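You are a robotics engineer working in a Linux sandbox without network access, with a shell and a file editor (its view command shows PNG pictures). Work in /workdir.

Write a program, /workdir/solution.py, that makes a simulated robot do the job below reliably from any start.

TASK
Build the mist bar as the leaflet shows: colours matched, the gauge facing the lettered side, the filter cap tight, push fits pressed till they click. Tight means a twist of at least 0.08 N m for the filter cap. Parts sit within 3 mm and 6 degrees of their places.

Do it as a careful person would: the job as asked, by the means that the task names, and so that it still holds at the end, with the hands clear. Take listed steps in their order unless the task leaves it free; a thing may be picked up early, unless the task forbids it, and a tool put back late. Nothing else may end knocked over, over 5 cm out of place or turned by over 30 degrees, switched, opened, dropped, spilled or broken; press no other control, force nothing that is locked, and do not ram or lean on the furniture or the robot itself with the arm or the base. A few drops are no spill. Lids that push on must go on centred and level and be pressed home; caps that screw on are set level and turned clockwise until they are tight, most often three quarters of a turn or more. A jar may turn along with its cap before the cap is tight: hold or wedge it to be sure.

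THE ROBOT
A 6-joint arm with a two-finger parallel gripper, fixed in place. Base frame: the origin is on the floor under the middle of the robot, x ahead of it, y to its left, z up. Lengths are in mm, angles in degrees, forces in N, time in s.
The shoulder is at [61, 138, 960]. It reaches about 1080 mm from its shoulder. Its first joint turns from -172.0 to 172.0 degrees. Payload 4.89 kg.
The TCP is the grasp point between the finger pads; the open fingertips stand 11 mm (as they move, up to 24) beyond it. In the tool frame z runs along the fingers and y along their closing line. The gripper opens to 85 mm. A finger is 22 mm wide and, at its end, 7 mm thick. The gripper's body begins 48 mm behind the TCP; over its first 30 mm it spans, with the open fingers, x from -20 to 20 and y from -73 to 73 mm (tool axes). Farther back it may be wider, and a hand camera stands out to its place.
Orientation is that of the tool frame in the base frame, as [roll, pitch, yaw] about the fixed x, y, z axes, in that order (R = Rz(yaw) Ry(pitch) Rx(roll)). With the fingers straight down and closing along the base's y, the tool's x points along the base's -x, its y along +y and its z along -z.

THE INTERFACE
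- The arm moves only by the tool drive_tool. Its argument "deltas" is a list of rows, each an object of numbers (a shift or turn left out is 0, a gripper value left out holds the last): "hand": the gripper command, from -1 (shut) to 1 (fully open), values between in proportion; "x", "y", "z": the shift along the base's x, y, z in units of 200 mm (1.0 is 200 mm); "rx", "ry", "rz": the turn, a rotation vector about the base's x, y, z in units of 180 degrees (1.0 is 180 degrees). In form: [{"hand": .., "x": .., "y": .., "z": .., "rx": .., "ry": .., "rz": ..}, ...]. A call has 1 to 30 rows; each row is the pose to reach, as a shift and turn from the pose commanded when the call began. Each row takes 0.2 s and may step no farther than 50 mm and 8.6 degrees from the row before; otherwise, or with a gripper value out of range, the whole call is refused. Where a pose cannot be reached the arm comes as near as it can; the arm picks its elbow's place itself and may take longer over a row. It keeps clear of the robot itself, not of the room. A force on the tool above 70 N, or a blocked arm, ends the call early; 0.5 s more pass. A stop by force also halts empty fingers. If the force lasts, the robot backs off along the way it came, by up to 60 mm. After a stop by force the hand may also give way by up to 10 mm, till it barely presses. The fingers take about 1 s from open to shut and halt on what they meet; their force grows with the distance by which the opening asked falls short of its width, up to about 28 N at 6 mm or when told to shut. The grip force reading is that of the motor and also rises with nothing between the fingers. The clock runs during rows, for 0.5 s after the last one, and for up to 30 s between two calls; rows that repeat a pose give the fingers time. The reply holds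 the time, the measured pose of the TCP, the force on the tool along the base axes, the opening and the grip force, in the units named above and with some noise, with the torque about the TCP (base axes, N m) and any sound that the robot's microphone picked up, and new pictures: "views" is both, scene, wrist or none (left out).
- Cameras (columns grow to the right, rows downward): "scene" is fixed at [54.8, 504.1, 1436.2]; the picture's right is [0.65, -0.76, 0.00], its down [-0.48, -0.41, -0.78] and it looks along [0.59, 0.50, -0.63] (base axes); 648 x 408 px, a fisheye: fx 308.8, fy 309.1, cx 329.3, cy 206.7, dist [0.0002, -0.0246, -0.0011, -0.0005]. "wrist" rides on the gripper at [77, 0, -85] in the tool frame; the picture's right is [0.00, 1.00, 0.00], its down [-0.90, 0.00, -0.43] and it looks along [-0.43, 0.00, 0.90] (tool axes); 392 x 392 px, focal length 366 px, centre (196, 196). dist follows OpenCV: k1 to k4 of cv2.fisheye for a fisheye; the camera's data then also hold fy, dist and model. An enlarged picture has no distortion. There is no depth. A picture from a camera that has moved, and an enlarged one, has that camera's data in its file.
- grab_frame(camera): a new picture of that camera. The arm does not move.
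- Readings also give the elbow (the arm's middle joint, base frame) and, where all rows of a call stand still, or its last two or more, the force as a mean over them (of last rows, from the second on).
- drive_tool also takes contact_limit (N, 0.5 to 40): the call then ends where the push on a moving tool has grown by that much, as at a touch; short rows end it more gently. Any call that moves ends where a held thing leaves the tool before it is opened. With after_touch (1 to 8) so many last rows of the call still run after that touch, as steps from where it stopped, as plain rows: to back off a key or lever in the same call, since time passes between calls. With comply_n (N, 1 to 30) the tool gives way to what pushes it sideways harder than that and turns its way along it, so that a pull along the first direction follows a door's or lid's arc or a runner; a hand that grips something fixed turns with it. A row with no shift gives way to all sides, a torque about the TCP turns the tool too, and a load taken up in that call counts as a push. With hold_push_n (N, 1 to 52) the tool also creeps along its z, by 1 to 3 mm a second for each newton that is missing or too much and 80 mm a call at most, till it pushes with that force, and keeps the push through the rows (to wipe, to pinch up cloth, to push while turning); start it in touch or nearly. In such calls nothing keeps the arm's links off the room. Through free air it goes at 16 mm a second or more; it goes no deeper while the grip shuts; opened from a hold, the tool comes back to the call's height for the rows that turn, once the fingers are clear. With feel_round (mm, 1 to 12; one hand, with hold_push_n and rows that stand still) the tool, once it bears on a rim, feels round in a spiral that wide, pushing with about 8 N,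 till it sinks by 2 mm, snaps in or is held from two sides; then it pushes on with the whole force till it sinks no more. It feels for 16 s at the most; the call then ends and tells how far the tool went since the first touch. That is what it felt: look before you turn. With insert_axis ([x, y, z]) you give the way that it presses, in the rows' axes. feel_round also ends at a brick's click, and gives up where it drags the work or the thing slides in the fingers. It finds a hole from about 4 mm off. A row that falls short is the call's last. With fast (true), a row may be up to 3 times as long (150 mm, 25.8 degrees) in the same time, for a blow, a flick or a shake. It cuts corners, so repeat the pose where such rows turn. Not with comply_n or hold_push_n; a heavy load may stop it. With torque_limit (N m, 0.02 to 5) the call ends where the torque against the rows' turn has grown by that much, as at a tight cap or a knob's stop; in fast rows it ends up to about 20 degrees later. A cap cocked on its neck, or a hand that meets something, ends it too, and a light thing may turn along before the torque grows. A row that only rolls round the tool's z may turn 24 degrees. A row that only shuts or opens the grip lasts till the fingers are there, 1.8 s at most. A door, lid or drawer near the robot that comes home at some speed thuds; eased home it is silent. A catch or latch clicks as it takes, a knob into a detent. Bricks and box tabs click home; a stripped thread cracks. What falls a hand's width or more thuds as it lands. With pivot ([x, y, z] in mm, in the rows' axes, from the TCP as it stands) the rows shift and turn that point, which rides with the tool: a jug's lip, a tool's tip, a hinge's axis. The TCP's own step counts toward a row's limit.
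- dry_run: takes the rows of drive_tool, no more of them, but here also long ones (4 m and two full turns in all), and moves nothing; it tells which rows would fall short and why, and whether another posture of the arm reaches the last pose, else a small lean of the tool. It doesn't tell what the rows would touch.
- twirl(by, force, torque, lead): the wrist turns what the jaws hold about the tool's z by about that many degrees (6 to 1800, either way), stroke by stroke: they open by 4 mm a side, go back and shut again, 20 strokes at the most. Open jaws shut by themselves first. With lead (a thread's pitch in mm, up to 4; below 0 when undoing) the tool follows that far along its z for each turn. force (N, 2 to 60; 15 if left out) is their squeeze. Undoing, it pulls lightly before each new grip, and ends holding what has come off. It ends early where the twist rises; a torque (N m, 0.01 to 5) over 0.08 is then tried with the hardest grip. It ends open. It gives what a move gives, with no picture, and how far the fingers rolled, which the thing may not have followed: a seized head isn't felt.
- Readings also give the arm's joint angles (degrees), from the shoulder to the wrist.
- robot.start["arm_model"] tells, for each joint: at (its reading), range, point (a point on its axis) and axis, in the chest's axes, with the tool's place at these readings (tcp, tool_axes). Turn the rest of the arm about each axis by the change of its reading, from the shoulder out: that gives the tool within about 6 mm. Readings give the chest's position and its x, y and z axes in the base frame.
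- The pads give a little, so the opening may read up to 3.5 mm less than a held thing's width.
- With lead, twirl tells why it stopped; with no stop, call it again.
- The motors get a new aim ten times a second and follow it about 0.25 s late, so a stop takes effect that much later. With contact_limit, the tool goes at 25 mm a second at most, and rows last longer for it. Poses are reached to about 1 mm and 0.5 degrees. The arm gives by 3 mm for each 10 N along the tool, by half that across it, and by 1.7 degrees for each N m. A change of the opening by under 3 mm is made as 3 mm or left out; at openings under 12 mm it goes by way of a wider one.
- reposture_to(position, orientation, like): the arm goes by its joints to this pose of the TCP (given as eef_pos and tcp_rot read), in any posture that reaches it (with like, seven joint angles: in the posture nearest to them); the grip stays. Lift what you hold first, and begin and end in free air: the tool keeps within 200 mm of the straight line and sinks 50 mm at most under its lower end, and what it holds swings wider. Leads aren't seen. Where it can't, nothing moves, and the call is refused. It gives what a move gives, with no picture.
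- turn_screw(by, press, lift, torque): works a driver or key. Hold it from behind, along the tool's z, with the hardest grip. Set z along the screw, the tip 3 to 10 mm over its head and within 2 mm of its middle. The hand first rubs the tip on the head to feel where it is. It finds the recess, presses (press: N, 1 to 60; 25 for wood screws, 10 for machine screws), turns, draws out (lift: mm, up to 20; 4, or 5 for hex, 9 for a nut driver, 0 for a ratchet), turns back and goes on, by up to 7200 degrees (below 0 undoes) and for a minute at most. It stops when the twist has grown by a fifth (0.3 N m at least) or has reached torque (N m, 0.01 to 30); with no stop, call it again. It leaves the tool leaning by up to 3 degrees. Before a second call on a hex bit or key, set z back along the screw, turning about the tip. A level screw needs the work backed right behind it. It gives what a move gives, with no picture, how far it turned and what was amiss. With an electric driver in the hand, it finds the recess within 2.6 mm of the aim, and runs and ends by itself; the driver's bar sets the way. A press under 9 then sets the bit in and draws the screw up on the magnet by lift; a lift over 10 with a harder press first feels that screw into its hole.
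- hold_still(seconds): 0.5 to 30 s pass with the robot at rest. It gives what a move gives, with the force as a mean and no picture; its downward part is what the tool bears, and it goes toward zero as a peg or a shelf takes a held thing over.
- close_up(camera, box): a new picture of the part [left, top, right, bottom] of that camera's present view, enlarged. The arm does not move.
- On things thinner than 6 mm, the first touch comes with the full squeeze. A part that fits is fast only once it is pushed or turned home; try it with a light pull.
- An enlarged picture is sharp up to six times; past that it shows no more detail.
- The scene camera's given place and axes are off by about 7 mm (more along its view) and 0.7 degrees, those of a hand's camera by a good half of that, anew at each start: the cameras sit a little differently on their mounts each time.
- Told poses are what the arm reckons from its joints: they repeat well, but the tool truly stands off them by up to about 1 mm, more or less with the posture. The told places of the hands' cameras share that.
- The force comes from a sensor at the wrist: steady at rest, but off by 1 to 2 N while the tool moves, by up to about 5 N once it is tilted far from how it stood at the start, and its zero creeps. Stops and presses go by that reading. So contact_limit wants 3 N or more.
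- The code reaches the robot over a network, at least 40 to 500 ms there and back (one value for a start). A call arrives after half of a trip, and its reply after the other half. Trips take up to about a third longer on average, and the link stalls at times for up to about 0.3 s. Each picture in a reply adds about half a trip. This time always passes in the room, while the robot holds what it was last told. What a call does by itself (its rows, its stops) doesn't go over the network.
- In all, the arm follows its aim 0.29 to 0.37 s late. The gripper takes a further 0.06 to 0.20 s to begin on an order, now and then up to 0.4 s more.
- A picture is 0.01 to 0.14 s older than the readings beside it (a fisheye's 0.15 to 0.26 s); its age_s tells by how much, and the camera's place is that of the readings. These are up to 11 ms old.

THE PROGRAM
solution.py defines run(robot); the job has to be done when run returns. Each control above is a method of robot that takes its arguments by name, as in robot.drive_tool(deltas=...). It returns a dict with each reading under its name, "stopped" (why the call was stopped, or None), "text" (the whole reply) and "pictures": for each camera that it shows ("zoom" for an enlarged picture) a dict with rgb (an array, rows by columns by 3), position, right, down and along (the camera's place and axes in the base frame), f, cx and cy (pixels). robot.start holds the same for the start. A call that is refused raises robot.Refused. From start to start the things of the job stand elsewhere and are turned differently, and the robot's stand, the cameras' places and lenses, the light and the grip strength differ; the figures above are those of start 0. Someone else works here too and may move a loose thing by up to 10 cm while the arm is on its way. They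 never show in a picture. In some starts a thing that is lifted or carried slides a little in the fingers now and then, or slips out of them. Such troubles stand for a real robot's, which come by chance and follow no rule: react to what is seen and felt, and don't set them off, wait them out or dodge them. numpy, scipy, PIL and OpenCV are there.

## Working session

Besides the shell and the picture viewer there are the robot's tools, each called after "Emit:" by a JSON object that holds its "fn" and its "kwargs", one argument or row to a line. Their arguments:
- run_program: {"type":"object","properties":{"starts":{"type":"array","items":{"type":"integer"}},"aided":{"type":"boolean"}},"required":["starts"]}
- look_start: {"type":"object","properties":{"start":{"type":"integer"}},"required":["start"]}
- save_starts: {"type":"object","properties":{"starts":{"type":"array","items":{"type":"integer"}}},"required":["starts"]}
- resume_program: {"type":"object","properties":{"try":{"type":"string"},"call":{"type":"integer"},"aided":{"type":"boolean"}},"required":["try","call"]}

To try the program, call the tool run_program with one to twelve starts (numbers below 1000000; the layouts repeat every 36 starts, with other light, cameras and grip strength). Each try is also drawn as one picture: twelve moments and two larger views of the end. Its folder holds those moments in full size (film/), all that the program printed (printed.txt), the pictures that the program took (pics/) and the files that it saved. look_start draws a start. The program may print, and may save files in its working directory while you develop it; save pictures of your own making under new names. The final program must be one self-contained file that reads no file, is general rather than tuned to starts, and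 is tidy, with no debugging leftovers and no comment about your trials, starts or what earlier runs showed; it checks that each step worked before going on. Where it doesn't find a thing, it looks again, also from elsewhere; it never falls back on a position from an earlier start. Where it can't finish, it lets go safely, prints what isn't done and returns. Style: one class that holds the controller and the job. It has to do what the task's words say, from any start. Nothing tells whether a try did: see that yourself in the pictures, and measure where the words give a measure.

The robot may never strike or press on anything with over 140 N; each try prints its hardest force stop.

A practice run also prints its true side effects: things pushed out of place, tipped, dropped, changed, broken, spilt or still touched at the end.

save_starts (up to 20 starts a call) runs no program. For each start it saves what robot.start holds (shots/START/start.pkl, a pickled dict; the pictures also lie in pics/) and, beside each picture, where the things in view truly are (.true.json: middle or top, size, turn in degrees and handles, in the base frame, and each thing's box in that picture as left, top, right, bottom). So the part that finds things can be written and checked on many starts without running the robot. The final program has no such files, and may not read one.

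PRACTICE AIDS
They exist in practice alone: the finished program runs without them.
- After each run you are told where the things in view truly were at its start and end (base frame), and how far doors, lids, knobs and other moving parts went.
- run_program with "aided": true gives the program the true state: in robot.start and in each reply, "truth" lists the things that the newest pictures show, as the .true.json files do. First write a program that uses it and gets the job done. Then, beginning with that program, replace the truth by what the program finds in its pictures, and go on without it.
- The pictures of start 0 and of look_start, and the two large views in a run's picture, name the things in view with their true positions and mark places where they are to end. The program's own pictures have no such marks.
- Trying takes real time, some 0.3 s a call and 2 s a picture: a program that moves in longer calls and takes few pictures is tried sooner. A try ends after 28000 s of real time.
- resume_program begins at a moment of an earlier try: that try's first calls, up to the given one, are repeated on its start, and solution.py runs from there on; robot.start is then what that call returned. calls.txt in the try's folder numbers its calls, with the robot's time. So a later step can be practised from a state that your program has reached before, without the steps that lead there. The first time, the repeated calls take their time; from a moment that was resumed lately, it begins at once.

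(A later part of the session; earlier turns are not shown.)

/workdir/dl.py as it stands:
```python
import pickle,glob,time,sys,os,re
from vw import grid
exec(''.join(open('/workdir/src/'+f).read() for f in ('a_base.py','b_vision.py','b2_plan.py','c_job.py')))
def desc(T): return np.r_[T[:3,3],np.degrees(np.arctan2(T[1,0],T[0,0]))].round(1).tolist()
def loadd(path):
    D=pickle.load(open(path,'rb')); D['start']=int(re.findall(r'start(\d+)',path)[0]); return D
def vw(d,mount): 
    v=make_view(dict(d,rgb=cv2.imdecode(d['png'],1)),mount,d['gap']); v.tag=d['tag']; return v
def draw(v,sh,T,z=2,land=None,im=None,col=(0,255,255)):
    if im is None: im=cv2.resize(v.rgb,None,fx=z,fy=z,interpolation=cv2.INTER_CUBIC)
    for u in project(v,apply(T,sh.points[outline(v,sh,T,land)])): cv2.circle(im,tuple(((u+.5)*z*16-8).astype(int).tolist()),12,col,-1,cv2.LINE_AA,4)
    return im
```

```bash
cd /workdir && cat t47.py | head -80; ls runs | tail -15
```

```text
import pickle,numpy as np
E=pickle.load(open('tmp/held_025.pkl','rb'))+pickle.load(open('tmp/held_032.pkl','rb'))
L=np.linalg.norm
def old(f): return f[0]-min(0.035*L(f[2]),0.13)
def new(f): return old(f)-0.03*max(abs(f[3][1])-1.5,0)
n=0
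for e in E:
    a=max(e['fits'],key=old); b=max(e['fits'],key=new)
    if L(a[2]-b[2])>1.2 or (old(a)>0.4)!=(new(b)>0.4):
        n+=1; print(e['run'],e['k'],e['thing'],e['res'],'used',np.round(e['used'],1),'| old %.2f'%a[0],np.round(a[2],1),round(a[3][1],1),'| new %.2f m%.2f'%(b[0],new(b)),np.round(b[2],1),round(b[3][1],1))
print(n,len(E))
print([ (e['run'][-4:],e['k'],e['thing'][:8],np.round(e['used'],1).tolist()) for e in E if 'feel' in e['res']])
036_start3080
036_start3081
036_start3082
037_start3081
038_start3081
039_start3083
039_start3084
039_start3086
039_start3087
039_start3088
039_start3089
039_start3090
039_start3091
039_start3092
039_start3093
```

```bash
cd /workdir && cat src/c_job.py | sed -n 1,397p
```

```text
# ---------------------------------------------------------------- the controller and the job

BENCH_HEIGHTS = (720, 745, 770, 795, 820)
SLIDES = [(0, 0, 0), (0, 3, 0), (0, 3, 6), (0, 3, -6), (3, 2, 0), (-3, 2, 0), (0, 0, 6), (0, 0, -6), (0, 6, 0)]
BEARINGS = (40, 15, 65, -10, 90, -35, 115, -60)
SWEEPS = ((600, 0.8), (680, 0.7), (510, 0.6))  # how far out the camera goes, and how good a match must be
ENTERED = 7.0  # a part that comes this near to its seat is past the rim


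class MistBarBuilder:
    def __init__(self, robot):
        self.robot, self.reply = robot, robot.start
        self.opening, self.mount = FULL_GAP, np.eye(4)
        self.board = self.bench = self.manifold = self.held = None
        self.loose, self.mounted, self.sockets, self.maps = {}, [], [], {}
        self.clicked, self.zero, self.misses = False, np.zeros(3), 0
        self.dice = np.random.default_rng(0)

    # ------------------------------------------------------------ moving

    def note(self, reply):
        self.reply = reply
        heard = ' '.join(line for line in reply['text'].splitlines() if line.startswith('heard'))
        self.clicked = 'snap' in heard or 'click' in heard or self.clicked and 'pop' not in heard
        return reply

    def tool(self):
        return pose(self.reply['eef_pos'], Rotation.from_euler('xyz', self.reply['tcp_rot'], degrees=True).as_matrix())

    def drive(self, path, **options):
        """Runs through the poses, reckoned from where the tool is.  False if something stopped it."""
        origin = self.tool()
        for first in range(0, len(path), 30):
            rows = [dict(zip(('x', 'y', 'z', 'rx', 'ry', 'rz'),
                             map(float, [*(T[:3, 3] - origin[:3, 3]) / 200, *rotation_between(origin, T) / 180])),
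                         hand=float(2 * self.opening / FULL_GAP - 1)) for T in path[first:first + 30]]
            reply = self.note(self.robot.drive_tool(deltas=rows, **options))
            if reply['stopped'] or 'out of reach' in reply['text']:
                return False
            origin = path[first + len(rows) - 1]
        return True

    def move(self, goal, step=25.0, **options):
        return self.drive(straight(self.tool(), goal, step) + [goal], **options)

    def set_opening(self, gap):
        self.opening = min(gap, FULL_GAP)
        self.drive([self.tool()] * 2)

    def things(self, without=()):
        poses = {name: self.manifold @ PARTS[name].seat for name in self.mounted} | self.loose
        parts = [(PARTS[name].shape, T) for name, T in poses.items() if name not in without]
        return [(MANIFOLD, self.manifold)] + parts

    def land(self, without=()):
        things = self.things(without)
        key = b''.join(T.tobytes() for _, T in things) + self.board.tobytes()
        if key not in self.maps:
            self.maps = dict(list(self.maps.items())[-1:])
            self.maps[key] = terrain(self.board, things)
        return self.maps[key]

    def cloud(self):
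        """Points on the hand and on what it holds, in the tool frame."""
        other = hand_points(self.opening) if self.held is None else apply(self.held.pose, self.held.shape.skin[::7])
        return np.concatenate([hand_points(self.reply['finger_gap']), other])

    def travel(self, goal, margin=15):
        """Goes up, over and down to the goal, no higher than the things on the way call for.

        A held part may have slid down in the fingers, so it is brought down by touch.
        """
        start, step = self.tool(), 42.0 if self.held is None else 25.0
        z = max(start[2, 3], goal[2, 3])
        path = swing(start, goal, z, step)
        if self.board is not None:
            land = self.land()
            for _ in range(2):
                z += max(0, margin - headroom(land, 'wide', path, self.cloud()).min(), -arm_headroom(land, path).min())
                path = swing(start, goal, z, step)
        marks = [start, path[0], *path, path[-1]] + [goal, goal] * (self.held is None)
        if self.drive([T for a, b in zip(marks, marks[1:]) for T in straight(a, b, 1.15 * step)]) and self.held:
            self.move(goal, 5, contact_limit=6)

    # ------------------------------------------------------------ looking

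    def picture(self, point=None, radius=None):
        """The wrist camera's view, or an enlargement of what lies within the radius of the point."""
        if point is None:
            picture = self.robot.grab_frame(camera='wrist')['pictures']['wrist']
        else:
            lens = self.robot.start['pictures']['wrist']
            whole = Record(camera=self.tool() @ CAMERA @ self.mount, f=lens['f'], centre=(lens['cx'], lens['cy']))
            size = len(lens['rgb'])
            half = np.clip(radius * scale_at(whole, point), size / 12, size / 2)
            centre = np.clip(project(whole, point), half, size - half)
            box = [float(edge) for edge in np.round([*centre - half, *centre + half], 2)]
            picture = self.robot.close_up(camera='wrist', box=box)['pictures']['zoom']
        return make_view(picture, self.mount, self.reply['finger_gap'])

    def wide_view(self):
        """The whole picture, with what the hand holds masked like the fingers."""
        view = self.picture()
        if self.held is not None:
            view.fingers |= spread_out(silhouette(view, [(self.held.shape, self.tool() @ self.held.pose)]), 4)
        return view

    def viewpoints(self, point, distance, leans, aside=0):
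        """Free tool poses from which the camera looks at the point, or by turns to its sides, and their wrist rolls."""
        options = list(product(range(-150, 151, 15), leans))
        poses = np.array([turn(z=azimuth(point)) @ turn(y=-out) @ turn(x=side) @ turn(z=180 + roll) @ DOWN
                          for roll, (out, side) in options])
        cameras = poses @ CAMERA
        offsets = np.resize([aside, -aside], (len(poses), 1)) * cameras[:, :3, 0]
        poses[:, :3, 3] = point + offsets - distance * cameras[:, :3, 2] - cameras[:, :3, 3]
        land, cloud = self.land(), self.cloud()[::3]
        _, y, z = np.moveaxis(apply(inverse(self.board) @ poses, cloud), 2, 0)
        off_leaflet = (y < 215 + z / 4) | (z > 290)
        free = (reachable(poses) & (headroom(land, 'wide', poses, cloud) > 25) & (arm_headroom(land, poses) > 0)
                & (off_leaflet & (z > 90)).all(1))
        return poses[free], np.array([roll for roll, _ in options])[free]

    def lookouts(self, point, distance, count, slant=30):
        """Poses for `count` steep and open views of the point, from well different directions.

        The longer a search has been in vain, the more the directions are varied.
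        """
        poses, rolls = self.viewpoints(point, distance, list(product((-20, 0, 15, 30, 45), (-15, 0, 15))))
        if not len(poses):
            return self.lookouts(point, distance + 40, count) if distance < 600 else []
        sight, land = (poses @ CAMERA)[:, :3, 2], self.land(list(self.loose))
        around = point + 12 * np.r_[np.eye(3), -np.eye(3)[:2]]
        hidden = np.array([out_of_sight(land, around, point - distance * s).mean() for s in sight])
        cost = (np.maximum(angle(sight, -UP) - slant, 0) / 15 + angle(poses[:, :3, 2], -UP) / 60 + abs(rolls) / 200
                + 3 * hidden + self.dice.uniform(0, 0.4 * self.misses, len(poses)))
        apart = 4 * np.maximum(1 - angle(sight[:, None], sight) / 45, 0)
        if count == 1:
            return [poses[cost.argmin()]]
        pair = np.unravel_index((cost[:, None] + cost + apart).argmin(), apart.shape)
        return sorted(poses[list(pair)], key=lambda T: length(rotation_between(self.tool(), T)))

    def overview(self, bearing, radius):
        self.travel(shift(*polar(bearing, radius, 1230)) @ turn(z=bearing + 180) @ DOWN @ turn(y=5))
        return self.picture()

    def find_bench(self, radius, standard):
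        """Finds the manifold from high up, then the board under it."""
        for bearing in BEARINGS:
            view = self.overview(bearing, radius)
            spot = spot_manifold(view, BENCH_HEIGHTS)
            if spot.score > standard:
                found = fit([view], MANIFOLD, spot.pose, (5, 5, 15, 0.01, 0.01, 3), (6, 4, 3, 2, 2))
                middle = found.pose[:3, 3]
                behind = np.clip(length((middle - SHOULDER)[:2]) - 200, 450, 680)
                views = [view] + [self.overview(azimuth(middle) + side, behind) for side in (-22, 22)]
                board = spot_board(views, found.pose)
                if board.score > standard - 0.1:
                    self.manifold, self.board = found.pose, board.pose
                    return True
        return False

    def calibrate(self):
        """Solves for the camera's seat on the hand and the manifold's pose from many views of the rings."""
        middle = apply(self.manifold, RING_ROW.centre)
        poses, rolls = self.viewpoints(middle, 270, list(product((-25, 0, 25, 45), (-30, 0, 30))), aside=55)
        keep = (angle((poses @ CAMERA)[:, :3, 2], -UP) < 55) & (abs(rolls) < 130)
        poses, rolls = poses[keep], rolls[keep]
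        chosen = [np.argmin(abs(rolls) + angle(poses[:, :3, 2], -UP))]
        while len(chosen) < 9:
            likeness = np.einsum('aij,bij,j->ab', poses[:, :3, :3], poses[chosen, :3, :3], [1, 1, 4])
            chosen.append(likeness.max(1).argmin())
        views = []
        for k in sorted(chosen, key=lambda k: rolls[k]):
            self.travel(poses[k])
            views.append(self.picture(middle, 90))
        rough, mount = sight_rings(views, self.manifold)
        fine = fit(views, RING_ROW, rough, (3, 3, 3, 0.01, 0.01, 2), (5, 4, 3, 2, 1, 1, 0.7), mount=mount)
        if fine.quality < 0.4:
            return False
        self.manifold, self.mount = fine.pose, fine.mount
        self.board[2, 3] = self.manifold[2, 3] - MANIFOLD_HEIGHT
        return True

    def look_over(self, points, slant=15, distance=440):
        """A wide view of each of the points."""
        views, self.opening = [], FULL_GAP if self.held is None else self.opening
        for point in points:
            for T in self.lookouts(point, distance, 1, slant):
                self.travel(T)
                views.append(self.wide_view())
        return views

    def stations(self, columns):
        """Points whose wide views cover the board and the bench round it."""
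        xs = np.linspace(-345, 345, columns)
        return apply(self.board, np.array([(x, -150, 0) for x in xs] + [(x, 90, 0) for x in xs[::-1]]))

    def look_closely(self, point, radius=55):
        views, self.opening = [], FULL_GAP
        for T in self.lookouts(point, 250, 2):
            self.travel(T)
            views.append(self.picture(point, radius))
        return views

    def get_bearings(self):
        """Finds the bench and the manifold, calibrates the camera and takes stock of the parts."""
        if not any(self.find_bench(*sweep) and self.calibrate() for sweep in SWEEPS):
            return False
        views = self.look_over(self.stations(4))
        self.board = fit(views, BOARD, self.board, (8, 8, 0.01, 0.01, 0.01, 2), (12, 8, 5, 3, 2, 2), self.land()).pose
        wood = board_hues(views, self.board)
        self.bench = Record(board=self.board, wood=wood, corners=bench_outline(views, self.board, wood))
        self.take_stock(views)
        self.sockets = [pose(T[:3, 3]) for name, T in self.loose.items() if 'riser' in name and T[2, 2] > 0.98]
        return True

    def missing(self):
        return [part for name, part in PARTS.items() if name not in self.loose and name not in self.mounted]

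    def take_stock(self, views, on_manifold=False):
        """Looks closely at whatever in the views may be a missing part, beside the manifold or also on it."""
        def known():
            return self.things()[1:] if on_manifold else self.things()

        barren = []
        for blob in find_blobs(views, self.bench, known(), {part.colour for part in self.missing()}):
            explained = any(length(apply(T, thing.skin) - blob.point).min() < 9 for thing, T in known())
            seen = any(other.colour == blob.colour and length((other.point - blob.point)[:2]) < 22 for other in barren)
            wanted = any(part.colour == blob.colour for part in self.missing())
            if wanted and not (explained or seen) and len(barren) < 16 and not self.identify(blob, known()):
                barren.append(blob)

    def identify(self, blob, known):
        """Finds out which part the blob is and how it lies.  False if it is none."""
        views = self.look_closely(blob.point)
        if not views:
            return False
        rivals = [part for name, part in PARTS.items() if part.colour == blob.colour and name not in self.mounted]
        found = max((recognise(views, part, blob.point, self.bench, self.land(), known) for part in rivals),
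                    key=lambda found: found.merit)
        if found.trust < (0.45 if self.misses < 4 else 0.35):
            return False
        self.register(found.part, found.pose, views)
        return True

    def register(self, part, T, views):
        T = settled(part.shape, T, self.board)
        self.loose[part.name] = face_forward(T, views) if part.shape is GAUGE else T

    def search_top(self, part):
        """Looks for a part on the manifold's top by its edges alone, as a grey one has the colour of the metal."""
        for x in (-100, 0, 100):
            views = self.look_at_manifold(np.array([x, 0, 15]))
            spots = plane_grid(self.manifold @ shift(x=x), 48, 18, 6).reshape(-1, 3)
            found = max((fit(views, part.shape, T, (4, 4, 0.5, 1, 1, 15), (4, 3, 2, 1))
                         for spot in spots for T in resting_poses(part, spot)), key=lambda found: found.quality)
            if found.quality > 0.6:
                self.register(part, found.pose, views)
                return True
        return False

    def search(self, part, near):
        """Looks for a part round the place where it was last, then all over the bench and on the manifold."""
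        ends = apply(self.manifold, np.array([(-70, 0, 0), (70, 0, 0)]))
        rounds = [[] if near is None else [near], self.stations(4), ends, self.stations(5), self.stations(3)]
        for self.misses, points in enumerate(rounds):
            if points is ends and self.search_top(part):
                break
            views = self.look_over(points)
            if views:
                self.take_stock(views, on_manifold=points is ends)
            if part.name in self.loose:
                break
        self.misses = 0
        return part.name in self.loose

    def track_manifold(self, views):
        """Corrects the manifold's pose from the views.  False if it isn't about where it was."""
        start = raised(self.manifold, self.board[2, 3] + MANIFOLD_HEIGHT - self.manifold[2, 3])
        found = fit(views, MANIFOLD_TOP, start, (1.5, 1.5, 0.15, 0.01, 0.01, 0.7), (4, 3, 2, 1.5, 1, 0.7), self.land())
        if found.quality > 0.4:
            self.manifold = found.pose
        return found.quality > 0.4

    def find_manifold(self):
        """Finds the manifold anew after it has been moved."""
        before = self.manifold
        for slant in (10, 30):
            for view in self.look_over([before[:3, 3]], slant):
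                rough = spot_manifold(view, [before[2, 3]]).pose
                self.manifold = fit([view], MANIFOLD_TOP, rough, (4, 4, 0.1, 0.01, 0.01, 3), (6, 4, 3, 2)).pose
                if self.track_manifold([view] + self.look_over([self.manifold[:3, 3]], 30, 300)):
                    return True
                self.manifold = before
        return False

    def look_at_manifold(self, point):
        """Close views of a point given in the manifold's frame, wherever the manifold now is."""
        views = self.look_closely(apply(self.manifold, point), 75)
        if not self.track_manifold(views) and self.find_manifold():
            views = self.look_closely(apply(self.manifold, point), 75)
        return views

    # ------------------------------------------------------------ handling

    def plan(self, part, mishaps):
        """The part's next move.  After mishaps the choice of grasp is varied."""
        return plan_move(part, self.loose[part.name], self.manifold @ part.seat, self.board, self.things([part.name]),
                         self.sockets, lambda count: self.dice.uniform(0, 0.7 * mishaps, count))

    def clear_of(self, thing, T, tool, margin):
        """The tool pose, raised till the hand is above the thing."""
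        lowest = apply(tool, hand_points(self.opening))[:, 2].min()
        return raised(tool, max(apply(T, thing.points)[:, 2].max() + margin - lowest, 20))

    def has_room(self, tool):
        return reachable(tool) and headroom(self.land(), 'exact', tool, hand_points(self.held.width)) > -1

    def force(self):
        return np.array(self.reply['contact_force']) - self.zero

    def tare(self):
        self.drive([self.tool()] * 3)
        self.zero = np.array(self.reply['contact_force'])

    def lower(self, goal, tries=1):
        """Goes down to the goal or to a touch, and tells how far above the goal it ended."""
        for _ in range(tries):
            before = self.tool()[2, 3]
            if self.move(goal, 5, contact_limit=4) or not goal[2, 3] + 1 < self.tool()[2, 3] < before - 1.5:
                break
        return self.tool()[2, 3] - goal[2, 3]

    def holding(self):
        return self.reply['finger_gap'] > 4 and 'left the tool' not in (self.reply['stopped'] or '')

    def gripping(self):
        """Are the fingers as far apart as the grasp has them?"""
        return self.holding() and -4.5 < self.reply['finger_gap'] - self.held.width < 3

    def lift(self, pulls=(4, 7)):
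        """Draws the held part up with growing pulls.  False if it is stuck or has left the fingers."""
        lifted = raised(self.tool(), 32)
        for pull in pulls:
            if self.holding():
                self.move(lifted, 5, contact_limit=pull)
                if not self.reply['stopped']:
                    return True
        return False

    def let_go(self, opening):
        """Opens the fingers and draws them up clear of the part.  Tells where the part was last."""
        thing, T = self.held.shape, self.tool() @ self.held.pose
        self.held = None
        self.set_opening(opening)
        self.move(self.clear_of(thing, T, self.tool(), 12), 12)
        return apply(T, thing.centre)

    def sits_right(self, part, T):
        seat, centre = self.manifold @ part.seat, part.shape.centre
        askew = length(rotation_between(seat, T)) if part.shape is GAUGE else angle(T[:3, 2], UP)
        return askew < 5 and length(apply(T, centre) - apply(seat, centre)) < 3

    def pick(self, part, plan, standard):
        """Checks from close above that the part is still there, grips it and lifts it, unless it is stuck.

        A part that sits right is only tried with a light pull.
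        """
        T, self.opening = self.loose[part.name], plan.start.opening
        goal = plan.start.pose @ plan.grasp.pose
        self.travel(self.clear_of(part.shape, T, goal, 10))
        centre = apply(T, part.shape.centre)
        view = self.picture(centre, part.shape.radius + 15)
        del self.loose[part.name]
        found = fit([view], part.shape, T, (2, 2, 0.1, 0.1, 0.1, 5), (4, 3, 2, 1.5, 1, 0.7), self.land())
        if found.quality < standard or length(apply(found.pose, part.shape.centre) - centre) > 6:
            return False
        goal = found.pose @ inverse(T) @ goal
        self.move(self.clear_of(part.shape, found.pose, goal, 8))
        short = self.lower(goal, 3)
        if self.reply['stopped']:
            self.move(raised(self.tool(), 1.0))
        self.held = Record(shape=part.shape, width=plan.grasp.width,
                           pose=inverse(self.tool()) @ goal @ inverse(plan.grasp.pose))
        if short < 2.5:
            self.set_opening(0)
            if self.gripping():
                if self.lift() or not self.sits_right(part, T) and self.lift((12, 18, 7)):
                    return True
                if self.holding():
                    self.lower(goal)
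                    self.loose[part.name] = found.pose
        self.let_go(plan.start.opening)
        return False
```

```bash
cd /workdir && cat src/c_job.py | sed -n 493,700p; cat t45.py; cat t46.py
```

```text
            if not (self.holding() and self.move(raised(self.tool(), part.entry + 5), 5, contact_limit=8)):
                return self.holding()
        return False

    def lay_down(self, place, grasp):
        """Sets the held part down at a place on the bench.  False if it has slid or left the fingers on the way."""
        self.travel(raised(place @ grasp.pose, 25))
        if not (self.gripping() and self.measure_held()):
            return False
        goal = place @ inverse(self.held.pose)
        goal = goal if self.has_room(goal) else place @ grasp.pose
        self.move(raised(goal, 18), 6)
        self.lower(raised(goal, -3), 2)
        return self.holding()

    def set_aside(self):
        """Lowers the held part onto a free place of the board, as flat as the hand allows, unless it is stuck."""
        if not self.lift():
            return
        land, thing = self.land(), self.held.shape
        spot = free_spots(land, self.tool()[:3, 3])[0]
        tools = np.array([turn(z=yaw) @ turn(y=lean) @ DOWN for yaw in range(0, 360, 30) for lean in range(-50, 51, 5)])
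        centres = apply(tools @ self.held.pose, thing.centre[None])[:, 0]
        heights = centres[:, 2] - apply(tools @ self.held.pose, thing.points[::5])[..., 2].min(1)
        tools[:, :3, 3] = spot + heights[:, None] * UP - centres
        hand = hand_points(min(self.held.width + 16, FULL_GAP))[::3]
        cramped = np.maximum(2 - np.minimum(headroom(land, 'near', tools, hand), arm_headroom(land, tools)), 0)
        cost = (heights + 3 * cramped + angle(tools[:, :3, 2], -UP) / 10 + 1000 * ~reachable(tools)
                + abs(np.nan_to_num(arm(tools)[0][:, 5])) / 60)
        goal = tools[cost.argmin()]
        self.travel(raised(goal, 35 + cramped[cost.argmin()]), 40)
        if self.holding():
            self.lower(raised(goal, -15), 3)

    def rake(self, part):
        """Draws a part toward open space under the tips of the shut fingers."""
        stroke = rake_stroke(part, self.loose[part.name], self.land([part.name]))
        if stroke is None:
            return
        first, last = stroke
        self.set_opening(0)
        self.travel(raised(first, 15))
        height = self.lower(raised(first, -4), 2) - 4
        if abs(height) < 3:
            self.move(raised(last, height), 3, contact_limit=10)
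        self.move(raised(self.tool(), 25), 5)

    def tighten(self):
        """Takes the cap from straight above and turns it till the twist rises."""
        top = self.manifold @ shift(FILTER_X, 0, 13 + fingertip(36))
        tools = np.array([top @ turn(z=spin) @ DOWN for spin in range(0, 360, 15)])
        tools = tools[reachable(tools)]
        if not len(tools):
            return False
        goal, self.opening = tools[abs(arm(tools)[0][:, 5]).argmin()], 52.0
        self.travel(raised(goal, 35))
        tight = False
        if self.lower(goal, 3) < 3:
            self.set_opening(0)
            tight = self.reply['finger_gap'] > 30 and any(
                'rose to the torque' in self.note(self.robot.twirl(by=720, force=20, torque=0.2, lead=2))['text']
                for _ in range(5))
        self.set_opening(56)
        self.move(raised(self.tool(), 40), 12)
        return tight

    def straighten(self, part, T):
        """Squeezes a part that leans on its seat between the flat pads, along its lean, and presses it down."""
        seats = lookalikes(part, self.manifold @ part.seat)
        tools = (seats[:, None] @ np.array([grasp.pose for grasp in part.grasps])).reshape(-1, 4, 4)
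        within = terrain(self.board, self.things() + [(part.shape, T)])
        cost, openings = hand_cost(tools, part.grasps[0].width, self.land(), within)
        cost += np.resize([grasp.cost for grasp in part.grasps], len(cost)) - 30 * abs(tools[:, :2, 1] @ unit(T[:2, 2]))
        if np.isinf(cost.min()):
            return
        goal, opening = tools[cost.argmin()], openings[cost.argmin()]
        self.opening = opening
        self.travel(self.clear_of(part.shape, T, goal, 10))
        self.tare()
        if self.lower(goal, 3) < 2.5:
            self.set_opening(0)
            for _ in range(3):
                self.nudge(2.0)
            self.ease_off()
            self.set_opening(opening)
        self.move(self.clear_of(part.shape, T, self.tool(), 12), 12)

    def look_at_seat(self, part):
        """The part's pose, if it is seen on or just over its seat."""
        views, thing = self.look_at_manifold(apply(part.seat, part.shape.centre)), part.shape
        seat, faced = self.manifold @ part.seat, thing is GAUGE
        starts = [raised(seat, z) @ turn(z=spin) for z in (0, 6) for spin in (range(-80, 90, 20) if faced else [0])]
        found = max((fit(views, thing, T, (1.5, 1.5, 3, 3, 3, 8), (4, 3, 2, 1.5, 1, 0.7), self.land()) for T in starts),
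                    key=lambda found: found.quality)
        miss = apply(found.pose, thing.centre) - apply(seat, thing.centre)
        if found.quality < 0.35 or length(miss[:2]) > 3.5 or miss[2] < -2.5:
            return None
        return face_forward(found.pose, views) if faced else found.pose

    def confirm(self, part, fast):
        """Checks that the part sits right.  If it is at its seat, but not fast or askew, it counts as loose."""
        self.loose.pop(part.name, None)
        T = self.look_at_seat(part)
        for _ in range(3):
            if fast and part.rocks and T is not None and angle(T[:3, 2], UP) > 2.5:
                self.straighten(part, T)
                T = self.look_at_seat(part)
        if T is None:
            return False
        if fast and self.sits_right(part, T):
            self.mounted.append(part.name)
        else:
            self.loose[part.name] = T
        return part.name in self.mounted

    # ------------------------------------------------------------ the job

    def put_away(self, part):
        """Moves a loose part to an open place of the board.  False if it wasn't gripped."""
        last, plan = apply(self.loose[part.name], part.shape.centre), self.plan(part, 0)
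        gripped = plan is not None and self.pick(part, plan, 0.5)
        if gripped:
            self.set_aside()
            last = self.let_go(plan.grasp.width + 16)
        if part.name not in self.loose:
            self.search(part, last)
        return gripped

    def secure(self):
        """Moves round parts that lie on the very edge of the board, from where they could roll off the bench."""
        for part in PARTS.values():
            T = self.loose.get(part.name)
            if T is not None and part.step < 360 and abs(T[2, 2]) < 0.2:
                if -2 < (BOARD_HALF - abs(apply(inverse(self.board) @ T, part.shape.centre)[:2])).min() < 4:
                    self.put_away(part)

    def make_room(self, part):
        """Frees a part that no grasp can reach: a loose neighbour is taken away, or else the part is raked out."""
        skins = {name: apply(T, PARTS[name].shape.skin[::19]) for name, T in self.loose.items()}
        own = skins.pop(part.name)
        neighbours = [PARTS[name] for name, skin in skins.items() if length(skin[:, None] - own).min() < 25]
        if not any(self.put_away(neighbour) for neighbour in neighbours):
            self.rake(part)

    def carry(self, part, plan):
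        """Takes the held part to the plan's end, or else sets it aside.  Tells if it got there and where it is."""
        arrived = self.fit_in(part, plan) if plan.on_manifold else self.lay_down(plan.end.pose, plan.grasp)
        if arrived and not plan.final:
            self.loose[part.name] = plan.end.pose
        elif not arrived:
            self.set_aside()
        return arrived, self.let_go(plan.end.opening if arrived else plan.grasp.width + 16)

    def add(self, part):
        """Brings one part to its seat and makes it fast; after a mishap it looks for the part and tries again."""
        last, mishaps, self.clicked = None, 0, False
        for _ in range(14):
            lost = part.name not in self.loose
            if lost and not self.search(part, last):
                return False
            last, plan = apply(self.loose[part.name], part.shape.centre), self.plan(part, mishaps)
            if plan is None:
                if lost:
                    self.make_room(part)
                del self.loose[part.name]
            if plan and self.pick(part, plan, 0.3 if lost else 0.5):
                placed, last = self.carry(part, plan)
                if placed and not plan.final:
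                    continue
            else:
                placed = part.name in self.loose
            if length((last - apply(self.manifold, part.seat[:3, 3]))[:2]) < 40:
                fast = part.joint == 'drop' or placed and (self.tighten() if part.joint == 'screw' else self.clicked)
                if self.confirm(part, fast):
                    return True
            mishaps += 1
        return False

    def withdraw(self):
        """Sets down what may still be held and takes the hand away from the work."""
        if self.held is not None:
            self.set_aside()
            self.let_go(self.held.width + 16)
        self.move(raised(self.tool(), 100))

    def build(self):
        try:
            if self.get_bearings():
                self.secure()
                all(self.add(part) for part in PARTS.values())
        except self.robot.Refused as refusal:
            print('The robot refused:', refusal)
        self.withdraw()
        left = [name for name in PARTS if name not in self.mounted]
        print('Not done: ' + ', '.join(left) if left else 'The mist bar is built.')


def run(robot):
    MistBarBuilder(robot).build()
exec(open('/workdir/fv.py').read().split("if __name__")[0])
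cases='028_start3024:4 028_start3041:4 034_start3067:26 034_start3071:61 028_start3036:68 030_start3048:67 034_start3072:71 021_start258:58 030_start3043:40 025_start3054:62'.split()
ims=[];lab=[]
for a in cases:
    r,k=a.split(':'); D=loadrun(r)
    f=D['fits'][int(k)]; v=fviews(D,f)[0]; thing=shp(f['thing']); known=f['start']
    gap=D['pics'][f['ids'][0]]['gap']; pads=shift(z=fingertip(gap)-8)
    leeway, reaches = (1.5, 0.5, 1.5, 1, 3, 1), (4, 3, 2, 1.5, 1, 0.7, 0.5)
    fits = [fit([v], thing, known, (0.3, 0.5, 0.3, 1, 0.5, 1), reaches[3:]), fit([v], thing, known, leeway, reaches)]
    fits += [fit([v], thing, shift(x, 0, z) @ pads@turn(y=by)@inverse(pads)@known, leeway, reaches[2:]) for x, z, by in SLIDES]
    print(a,f['thing'],' '.join('%.2f/%d/%.0f/%.0f'%(x.quality,x.shown,length((x.pose-known)[:3,3]),rotation_between(known,x.pose)[1]) for x in fits))
    ims+= [draw(v,thing,fits[0].pose,2,None),draw(v,thing,f['pose'],2,None)]; lab+=['%s #%s nominal'%(r[-3:],k),'chosen']
grid(ims,cols=6,size=310,labels=lab)
exec(open('/workdir/fv.py').read().split("if __name__")[0])
import re
out=[]
for path in sorted(glob.glob('runs/0[23]*_start*/data.pkl')):
    if path[5:8] not in sys.argv[1].split(','): continue
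    D=pickle.load(open(path,'rb')); L=open(path.replace('data.pkl','log.txt')).read().splitlines()
    for k,f in enumerate(D['fits']):
        if f['who']!='measure_held': continue
        v=fviews(D,f)[0]; thing=shp(f['thing']); known=f['start']
        gap=D['pics'][f['ids'][0]]['gap']; pads=shift(z=fingertip(gap)-8)
        leeway, reaches = (1.5, 0.5, 1.5, 1, 3, 1), (4, 3, 2, 1.5, 1, 0.7, 0.5)
        fits = [fit([v], thing, known, (0.3, 0.5, 0.3, 1, 0.5, 1), reaches[3:]), fit([v], thing, known, leeway, reaches)]
        fits += [fit([v], thing, shift(x, 0, z) @ pads@turn(y=by)@inverse(pads)@known, leeway, reaches[2:]) for x, z, by in SLIDES]
        i=next(i for i,l in enumerate(L) if 'fit#%d '%k in l); res=[]
        for l2 in L[i+2:]:
            if 'since the first touch' in l2: res.append('feel')
            if '] measure_held' in l2: res.append('again'); break
            if '] insert' in l2 or '] lay_down' in l2 or '] fit_in' in l2: res.append(l2.split('] ')[1].split()[0]+':'+l2.split()[-1]); break
        out.append(dict(run=path[5:-9],k=k,thing=f['thing'],res=res,used=(f['pose']-known)[:3,3],fits=[(x.quality,x.shown,(x.pose-known)[:3,3],rotation_between(known,x.pose)) for x in fits]))
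pickle.dump(out,open('tmp/held_%s.pkl'%sys.argv[1][:3],'wb'))
```

```bash
cd /workdir && sed -n '/^def fit(/,/^def /p' src/b_vision.py | head -90; cat fv.py | head -60; nproc
```

```text
def fit(views, thing, start, leeway, reaches, land=None, mount=None):
    """Moves a pose till the thing's outline lies on the edges in the views.

    `leeway` tells how far the start may be off (x, y, z and the turns about them).  With `mount`, the camera's
    seat on the hand is solved for too.  The quality is the share of the outline that lies on an edge.
    """
    centre = shift(*apply(start, thing.centre))
    leeway = np.array(list(leeway) + ([] if mount is None else [5, 5, 5, 0.6, 0.6, 0.6]), float)

    def settle(x):
        seat = None if mount is None else mount @ shift(*x[6:9]) @ turn(*x[9:])
        for view in views if mount is not None else ():
            view.camera = view.told @ seat
        return centre @ shift(*x[:3]) @ turn(*x[3:6]) @ inverse(centre) @ start, seat

    def misses(x):
        T = settle(x)[0]
        return np.concatenate([((project(e.view, apply(T, e.points)) - e.pixels) * e.across).sum(1) for e in edges])

    x, quality, shown = np.zeros(len(leeway)), 0.0, 0.0
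    for reach in reaches:
        T = settle(x)[0]
        outlines = [(view, outline(view, thing, T, land)) for view in views]
        edges = [find_edges(view, thing, T, index, reach) for view, index in outlines if len(index) > 5]
        if not edges:
            quality = 0.0
            break
        miss, weight = misses(x), np.concatenate([e.weight for e in edges])
        slope = np.stack([(misses(x + 0.01 * d) - miss) / 0.01 for d in np.eye(len(x))], 1)
        step, noise = np.zeros_like(x), 0.2 + 0.3 * reach
        for _ in range(4):
            trust = weight / noise ** 2 / (1 + ((miss + slope @ step) / (0.3 * reach)) ** 2)
            step = -np.linalg.solve(slope.T @ (slope * trust[:, None]) + np.diag(leeway ** -2.0),
                                    slope.T @ (trust * miss) + x / leeway ** 2)
        x, shown = x + step, sum(e.span.sum() for e in edges)
        quality = (weight * np.exp(-((miss + slope @ step) / (0.5 * reach)) ** 2)).sum() / shown
    T, seat = settle(x)
    return Record(pose=T, mount=seat, quality=quality, shown=shown)


# ---------------------------------------------------------------- finding things

def ring_match(image, step):
# fv.py RUN:fit,fit ... : draw logged fits
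exec(open('/workdir/dl.py').read())
def shp(n): return PARTS[n].shape if n in PARTS else globals()[n]
def loadrun(r): return pickle.load(open(glob.glob('runs/%s*/data.pkl'%r if '_' in r else 'runs/*_start%s/data.pkl'%r)[-1],'rb'))
def pv(D,i): d=D['pics'][i]; return vw(d,d['mount'])
def fviews(D,f):
    V=[]
    for i,c,m in zip(f['ids'],f['cams'],f['masks']):
        v=pv(D,i); v.camera=c; v.fingers=cv2.imdecode(m,0); V.append(v)
    return V
def fland(f): return None if f['things'] is None else terrain(f['board'],[(shp(n),T) for n,T in f['things']])
if __name__=='__main__':
    ims=[];lab=[]
    for a in sys.argv[2:]:
        r,ks=a.split(':'); D=loadrun(r)
        for k in ks.split(','):
            if k[0]=='p': ims.append(cv2.resize(pv(D,int(k[1:])).rgb,None,fx=2,fy=2)); lab.append(r[-3:]+' '+k); continue
            f=D['fits'][int(k)]
            for v in fviews(D,f): ims.append(draw(v,shp(f['thing']),f['pose'],2,fland(f))); lab.append('%s #%s %s q%.2f'%(r[-3:],k,f['who'],f['q']))
    size=int(sys.argv[1]); grid(ims,cols=min(len(ims),1800//size),size=size,labels=lab)
2
```

```bash
cd /workdir && cat src/a_base.py | sed -n 1,324p
```

```text
"""Builds the mist bar with the wrist camera and the force sensor.

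The manifold is found by its coloured rings, which also calibrate the camera.  Loose parts are found by
colour and measured by fitting their outlines.  Grasps are chosen against a height map of the bench; a part
that cannot go to its seat in one grasp is first laid down in a better way.  Lengths are mm, angles degrees.
"""
from itertools import compress, product
from types import SimpleNamespace as Record

import cv2
import numpy as np
from scipy.optimize import least_squares
from scipy.spatial.transform import Rotation

UP = np.array([0.0, 0.0, 1.0])


# ---------------------------------------------------------------- poses (4 x 4 matrices, also in stacks)

def unit(v):
    return v / np.maximum(np.linalg.norm(v, axis=-1, keepdims=True), 1e-9)


def pose(position=(0, 0, 0), axes=np.eye(3)):
    T = np.eye(4)
    T[:3, :3], T[:3, 3] = axes, position
    return T


def shift(x=0.0, y=0.0, z=0.0):
    return pose((x, y, z))


def turn(x=0.0, y=0.0, z=0.0):
    return pose(axes=Rotation.from_rotvec([x, y, z], degrees=True).as_matrix())


def apply(T, points):
    return points @ np.swapaxes(T[..., :3, :3], -1, -2) + (T[:3, 3] if T.ndim == 2 else T[..., None, :3, 3])


def inverse(T):
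    return np.linalg.inv(T)


def rotation_between(A, B):
    return Rotation.from_matrix(B[:3, :3] @ A[:3, :3].T).as_rotvec(degrees=True)


def angle(u, v):
    return np.degrees(np.arccos(np.clip((u * v).sum(-1), -1, 1)))


def length(v):
    return np.linalg.norm(v, axis=-1)


# ---------------------------------------------------------------- the robot

SHOULDER = np.array([60.0, 0.0, 960.0])
UPPER_ARM, FOREARM, WRIST_OFFSET, WRIST_LINK, HAND = 425.0, 392.0, 134.0, 100.0, 242.0
JOINT_LOW = np.array([-165, -90, 10, -60, 22, -169])
JOINT_HIGH = np.array([165, 105, 150, 267, 158, 169])
DOWN = turn(x=180)
CAMERA = pose((77, 0, -85), np.array([[0, -0.903, -0.43], [1, 0, 0], [0, -0.43, 0.903]]))
FULL_GAP, PAD_HALF_WIDTH = 85.0, 11.0


def azimuth(point):
    return np.degrees(np.arctan2(point[1] - SHOULDER[1], point[0] - SHOULDER[0]))


def polar(bearing, radius, z):
    return apply(turn(z=bearing), np.array([radius, 0, z])) + SHOULDER * (1, 1, 0)


def arm(T):
    """Joint angles (nan beyond reach) and points along the wrist and forearm, for the tool poses T."""
    x, z = T[..., :3, 0], T[..., :3, 2]
    wrist = T[..., :3, 3] - HAND * z
    w = wrist - SHOULDER
    with np.errstate(invalid='ignore'):
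        q1 = np.arctan2(w[..., 1], w[..., 0]) - np.arcsin(WRIST_OFFSET / length(w[..., :2]))
        out = np.stack([np.cos(q1), np.sin(q1), 0 * q1], -1)
        side = np.cross(UP, out)
        pitch = np.arctan2(-(z * out).sum(-1), -z[..., 2])
        link = np.cos(pitch)[..., None] * out - np.sin(pitch)[..., None] * UP
        end = w - WRIST_LINK * link - WRIST_OFFSET * side
        q3 = np.arccos((length(end) ** 2 - UPPER_ARM ** 2 - FOREARM ** 2) / (2 * UPPER_ARM * FOREARM))
        q2 = (np.arctan2((end * out).sum(-1), end[..., 2])
              - np.arctan2(FOREARM * np.sin(q3), UPPER_ARM + FOREARM * np.cos(q3)))
        q5 = np.arccos(np.clip((z * side).sum(-1), -1, 1))
        q6 = np.arctan2(-(x * np.cross(z, link)).sum(-1), -(x * link).sum(-1))
    points = [wrist, wrist - WRIST_LINK * link, SHOULDER + end + WRIST_OFFSET / 2 * side, SHOULDER + end]
    return np.degrees(np.stack([q1, q2, q3, q2 + q3 - pitch, q5, q6], -1)), np.stack(points, -2)


def reachable(T):
    q = arm(T)[0]
    return ((q > JOINT_LOW) & (q < JOINT_HIGH)).all(-1)


def wrist_angles(T):
    """The angles that make up a tool orientation; blending them keeps the wrist inside its range."""
    T = T.copy()
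    while np.isnan(arm(T)[0]).any():
        T[:3, 3] -= 5 * unit(T[:3, 3] - SHOULDER)
    q = arm(T)[0]
    return np.array([q[0], q[1] + q[2] - q[3], q[4], q[5]])


def wrist_orientation(a):
    return turn(z=a[0]) @ turn(y=a[1]) @ turn(x=90 - a[2]) @ turn(z=180 - a[3]) @ DOWN


def straight(start, goal, step):
    """Poses along the line from start to goal, `step` mm or 8 degrees apart at most."""
    way, spin = goal[:3, 3] - start[:3, 3], rotation_between(start, goal)
    count = int(max(length(way) / step, length(spin) / 8)) + 1
    return [pose(start[:3, 3] + way * t, turn(*spin * t)[:3, :3] @ start[:3, :3])
            for t in np.arange(1, count + 1) / count]


def swing(start, goal, z, step):
    """Poses from above start to above goal at the height z, round the base and drawn in where they are too far."""
    ends = [np.r_[azimuth(T[:3, 3]), length((T[:3, 3] - SHOULDER)[:2]), wrist_angles(T)] for T in (start, goal)]
    count = int(max(1.1 * length(goal[:2, 3] - start[:2, 3]) / step, abs(ends[1] - ends[0])[2:].sum() / 9)) + 2
    path = []
    for bearing, radius, *angles in np.linspace(*ends, count):
        T = shift(*polar(bearing, radius, z)) @ wrist_orientation(angles)
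        while not arm(T)[0][2] > JOINT_LOW[2] and radius > 400:
            radius -= 3
            T[:3, 3] = polar(bearing, radius, z)
        path.append(T)


def fingertip(gap):
    """How far the fingertips stand beyond the TCP."""
    return 24 - 57 * (1 - np.sqrt(1 - ((gap / 2 - 6) / 57) ** 2))


def hand_boxes(gap):
    """Boxes (x, y and z ranges) that hold the hand in the tool frame; the first six are the fingers."""
    tip, y = fingertip(gap), gap / 2
    halves = [((-11, 11), (y, y + 7.5), (tip - 38, tip)),
              ((-9, 9), (y + 7.5, y + 13), (tip - 45, tip - 6)),
              ((-12, 12), (y + 7.5, y + 22), (tip - 50, tip - 35)),
              ((-14, 14), (0, y + 33), (-66, tip - 42)),
              ((-22, 22), (0, y + 15), (-66, tip - 38)),
              ((-24, 24), (0, max(70, y + 33)), (-100, -52))]
    boxes = [(x, (s * y0, s * y1), z) for x, (y0, y1), z in halves for s in (1, -1)]
    return boxes + [((-47, 47), (-47, 47), (-HAND, -76)), ((40, 104), (-22, 22), (-120, -77)),
                    ((-68, -40), (-24, 24), (-138, -82))]


def hand_points(gap):
    points = []
    for number, box in enumerate(hand_boxes(gap)):
        step = 4 if number < 4 else 10 if number < 12 else 16
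        ticks = [np.linspace(a, b, int(abs(b - a) / step) + 2) for a, b in box]
        grid = np.stack(np.meshgrid(*ticks, indexing='ij'), -1)
        shell = np.ones(grid.shape[:3], bool)
        shell[1:-1, 1:-1, 1:-1] = False
        points.append(grid[shell])
    return np.concatenate(points).astype(np.float32)


# ---------------------------------------------------------------- shapes of the things

def round_section(radius=lambda t: 1.0, count=72):
    t = np.linspace(0, 2 * np.pi, count, endpoint=False)
    return np.stack([radius(t) * np.cos(t), radius(t) * np.sin(t)], -1)


def box_section(a, b, step=3.0):
    corners = np.array([(a, -b), (a, b), (-a, b), (-a, -b), (a, -b)], float)
    return np.concatenate([np.linspace(p, q, int(length(q - p) / step), endpoint=False)
                           for p, q in zip(corners, corners[1:])])


def solid(profile, section=round_section(), frame=np.eye(4)):
    """A body swept from a section.  Profile rows are (scale, height, material of the band that follows)."""
    scale, height = np.array([row[:2] for row in profile], float).T
    count = len(section)
    rings = apply(frame, np.dstack([scale[:, None, None] * section, np.repeat(height[:, None], count, 1)]))
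    ahead = np.roll(rings, -1, 1)
    normals = unit(np.cross(ahead[:-1] - rings[1:], ahead[1:] - rings[:-1]))
    edges, skin, bands = [], [], []
    for i, (_, _, material) in enumerate(profile[:-1]):
        rise, rim = rings[i + 1] - rings[i], ahead[i] - rings[i]
        pieces = int(length(rise).max() / 1.5) + 1
        rows = [rings[i] + rise * (k + 0.5) / pieces for k in range(pieces)]
        skin += rows + [rings[i]]
        if abs(height[i + 1] - height[i]) > 0.3:
            bands.append((rings[i:i + 2].reshape(-1, 3), material))
            edges += [(row, unit(rise), normals[i], np.roll(normals[i], 1, 0), np.zeros(count, bool),
                       length(rise) / pieces) for row in rows]
        if i:
            edges.append((rings[i] + rim / 2, unit(rim), normals[i - 1], normals[i],
                          np.full(count, material != profile[i - 1][2]), length(rim)))
    return Record(edges=edges, skin=skin, bands=bands, frame=frame, scale=scale,
                  height=height + 1e-6 * np.arange(len(height)),
                  bearings=np.arctan2(section[:, 1], section[:, 0]), radii=length(section))


def shape(*solids):
    """Joins solids.  Each edge sample has a tangent, the normals on its two sides and its share of length."""
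    points, tangents, left, right, seam, span = map(np.concatenate, zip(*[e for s in solids for e in s.edges]))
    centre = (points.min(0) + points.max(0)) / 2
    return Record(solids=solids, points=points, tangents=tangents, left=left, right=right, seam=seam, span=span,
                  skin=np.concatenate([row for s in solids for row in s.skin]), centre=centre,
                  bands=[band for s in solids for band in s.bands], radius=length(points - centre).max())


def end_over_end(thing):
    return shift(*thing.centre) @ turn(y=180) @ shift(*-thing.centre)


def block(a, b, low, high, frame=np.eye(4), step=3.0):
    return solid([(0, low, 'side'), (1, low, 'side'), (1, high, 'top'), (0, high, 'top')],
                 box_section(a, b, step), frame)


def painted_ring(x, radius, height):
    return solid([(radius + 1, height, 'top'), (radius, height, 'paint'), (0, height, 'paint')], frame=shift(x=x))


def riser_shape(size):
    return shape(solid([(0, 0, 'brass'), (3.5, 0, 'brass'), (5, 2, 'brass'), (5, 14, 'body'), (7.5, 14, 'body'),
                        (7.5, size - 9, 'body'), (4, size - 9, 'brass'), (4, size - 2, 'brass'),
                        (2.7, size, 'brass'), (0, size, 'brass')]))


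HEXAGON = round_section(lambda t: 1 / np.cos(t % (np.pi / 3) - np.pi / 6))
NOZZLE = shape(solid([(0, 0, 'hole'), (4.3, 0, 'foot'), (9.5, 0, 'body'), (9.5, 16, 'body'), (6, 21, 'body'),
                      (4.5, 21, 'brass'), (3.5, 26, 'brass'), (0, 26, 'brass')]))
CARTRIDGE = shape(solid([(0, 0, 'body'), (6.6, 0, 'body'), (8, 2, 'body'), (8, 42, 'body'), (6.6, 44, 'body'),
                         (0, 44, 'body')]))
CAP = shape(solid([(0, 0, 'hole'), (12.5, 0, 'body'), (18.2, 0, 'body'), (18.2, 25, 'body'), (15.2, 30.5, 'top'),
                   (0, 30.5, 'top')]))
WHEEL = shape(solid([(0, 0, 'body'), (8, 0, 'body'), (8, 10.6, 'body'), (0, 10.6, 'body')]),
              solid([(0, 10.5, 'body'), (17, 10.5, 'body'), (18.46, 12, 'body'), (18.46, 21, 'body'),
                     (17, 22.5, 'body'), (0, 22.5, 'body')], round_section(lambda t: 1 - 0.0563 * np.cos(8 * t), 96)),
              solid([(6, 22.5, 'body'), (4.9, 22.5, 'brass'), (3.9, 23.5, 'brass'), (0, 23.5, 'brass')]))
DIAL = shift(z=43)
GAUGE = shape(solid([(0, 0, 'brass'), (3.8, 0, 'brass'), (5, 2, 'brass'), (5, 14, 'brass'), (0, 14, 'brass')]),
              solid([(0, 13.7, 'brass'), (6.93, 13.7, 'brass'), (6.93, 25, 'brass'), (0, 25, 'brass')], HEXAGON,
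                    turn(z=30)),
              solid([(0, -9.1, 'body'), (18.7, -9.1, 'body'), (20, -7.9, 'body'), (20, 7.9, 'body'),
                     (18.7, 9.1, 'body'), (0, 9.1, 'body')], frame=DIAL @ turn(x=90)))

# The manifold's frame lies in its top face; x runs from the filter to the gauge and the lettering faces -y.
MANIFOLD_HEIGHT, BOARD_THICKNESS = 38.0, 12.0
FILTER_X, VALVE_X, GAUGE_X, NECK_TOP = -125, -75, 125, 8.0
RINGS = {'red': -25, 'yellow': 25, 'blue': 75}
RISER_SIZES = {'red': 51, 'yellow': 63, 'blue': 75}
RING_MARKS = [painted_ring(x, 13.8, 0.35) for x in RINGS.values()]
FITTINGS = [solid([(12, 0, 'brass'), (12, NECK_TOP, 'brass'), (8.6, NECK_TOP, 'hole'), (0, NECK_TOP, 'hole')],
                  frame=shift(x=FILTER_X)),
            solid([(7.8, 0, 'brass'), (7.8, 7, 'brass'), (0, 7, 'brass')], HEXAGON, shift(x=VALVE_X) @ turn(z=30)),
            solid([(4, 7, 'brass'), (4, 17, 'brass'), (3, 18, 'brass'), (0, 18, 'brass')], frame=shift(x=VALVE_X))]
RING_ROW = shape(*RING_MARKS)
MANIFOLD_TOP = shape(*RING_MARKS, *FITTINGS, painted_ring(GAUGE_X, 5.4, 0),
                     solid([(1.01, -0.2, 'side'), (1, -0.2, 'top'), (0.99, -0.2, 'top')], box_section(149.7, 22.8)))
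MANIFOLD = shape(*FITTINGS, block(150, 23, -32, 0), block(155, 40, -MANIFOLD_HEIGHT, -32),
                 solid([(5, 0, 'brass'), (5, 16, 'brass'), (0, 16, 'brass')], frame=shift(-150, 0, -15) @ turn(y=-90)))

# The board's frame lies in its top face, with y away from the robot.  Holders are (x, y, half width, height).
# Parts are sought on the board and on the bench that surrounds it.
BOARD_HALF, SURROUND = (390, 160), 140
BOARD = shape(block(*BOARD_HALF, -BOARD_THICKNESS, 0, step=6.0))
HOLDERS = [(215, -35, 12, 12), (275, -35, 12, 12), (335, -35, 12, 12), (-260, -32, 12, 12), (-215, -112, 15, 12),
           (0, 125, 15, 6)]


# ---------------------------------------------------------------- the parts, in the leaflet's order

LEANS = (0, 15, 30, 38, 45, 52, 60, 75, 90, 110, 135, 180)


def grip(width, low, high, across=0.0, frame=np.eye(4), leans=LEANS):
    """Grasps that close along the frame's y on a patch: from low to high on its z, and `across` to each side."""
    x, z = np.meshgrid(np.arange(-across, across + 0.1), np.arange(low, high + 0.1))
    patch, tip, grasps = np.column_stack([x.ravel(), 0 * x.ravel(), z.ravel()]), fingertip(width), []
    for lean, side in product(leans, (1, -1)):
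        T = turn(y=side * lean) @ DOWN
        corners = apply(T, np.array([(PAD_HALF_WIDTH, 0, tip), (-PAD_HALF_WIDTH, 0, tip)]))
        for beyond, lowest in product((4, 5.5, 7, 11, 15), np.linspace(low - 16, high - 3, 9)):
            G = shift(-side * beyond - side * (side * corners[:, 0]).min(), 0, lowest - corners[:, 2].min()) @ T
            points = apply(inverse(G), patch)
            inside = np.min([PAD_HALF_WIDTH - abs(points[:, 0]), tip - points[:, 2], points[:, 2] - tip + 34], 0)
            if inside.max() > 2.7:
                touch = patch[inside > 0]
                grasps.append(Record(pose=frame @ G, width=width, middle=apply(frame, touch.mean(0)), rough=False,
                                     cost=6 / inside.max() + 12 / (1 + length(np.ptp(touch, axis=0)))))
    return grasps


def part(name, thing, colour, seat, entry, grasps, **traits):
    """A part meets its seat's mouth `entry` mm above the seat and is let go `short` mm above it.

    It looks alike after each `step` of spin; `looks` and `phases` are the spins that the search for it tries.
    One that `rocks` has so much play on its seat that it can click home while leaning.
    """
    for grasp in grasps:
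        grasp.cost += length(grasp.middle - thing.centre) / 25
    usual = dict(joint='push', short=0, step=15, stands=True, reversible=False, rocks=False, looks=(0,), phases=(0,))
    return Record(name=name, shape=thing, colour=colour, seat=seat, entry=entry, grasps=grasps, **usual | traits)


PARTS = {each.name: each for each in [
    part('filter cartridge', CARTRIDGE, 'grey', shift(x=FILTER_X, z=-20), 28, grip(16, 2, 42),
         joint='drop', short=13, reversible=True),
    part('filter cap', CAP, 'grey', shift(x=FILTER_X, z=0.8), 23, grip(36, 1, 25), joint='screw', short=5.8),
    part('valve wheel', WHEEL, 'green', shift(x=VALVE_X, z=7.8) @ turn(z=22.5), 10.2, grip(37, 12, 21, 3),
         step=45, phases=(0, 15, 30)),
    *[part(f'{colour} riser', riser_shape(size), colour, shift(x=RINGS[colour], z=-14), 14, grip(15, 14, size - 9),
           stands=False) for colour, size in RISER_SIZES.items()],
    *[part(f'{colour} nozzle', NOZZLE, colour, shift(x=RINGS[colour], z=size - 23), 9, grip(19, 0, 16), rocks=True)
      for colour, size in RISER_SIZES.items()],
    part('gauge', GAUGE, 'grey', shift(x=GAUGE_X, z=-14), 14,
         [grasp for spin in (0, 180) for grasp in grip(18, -12, 12, 12, DIAL @ turn(z=spin), LEANS[:6])
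          + grip(40, -1, 1, 8, DIAL @ turn(z=spin + 90))], step=360, stands=False, looks=(90, 0))]}
```

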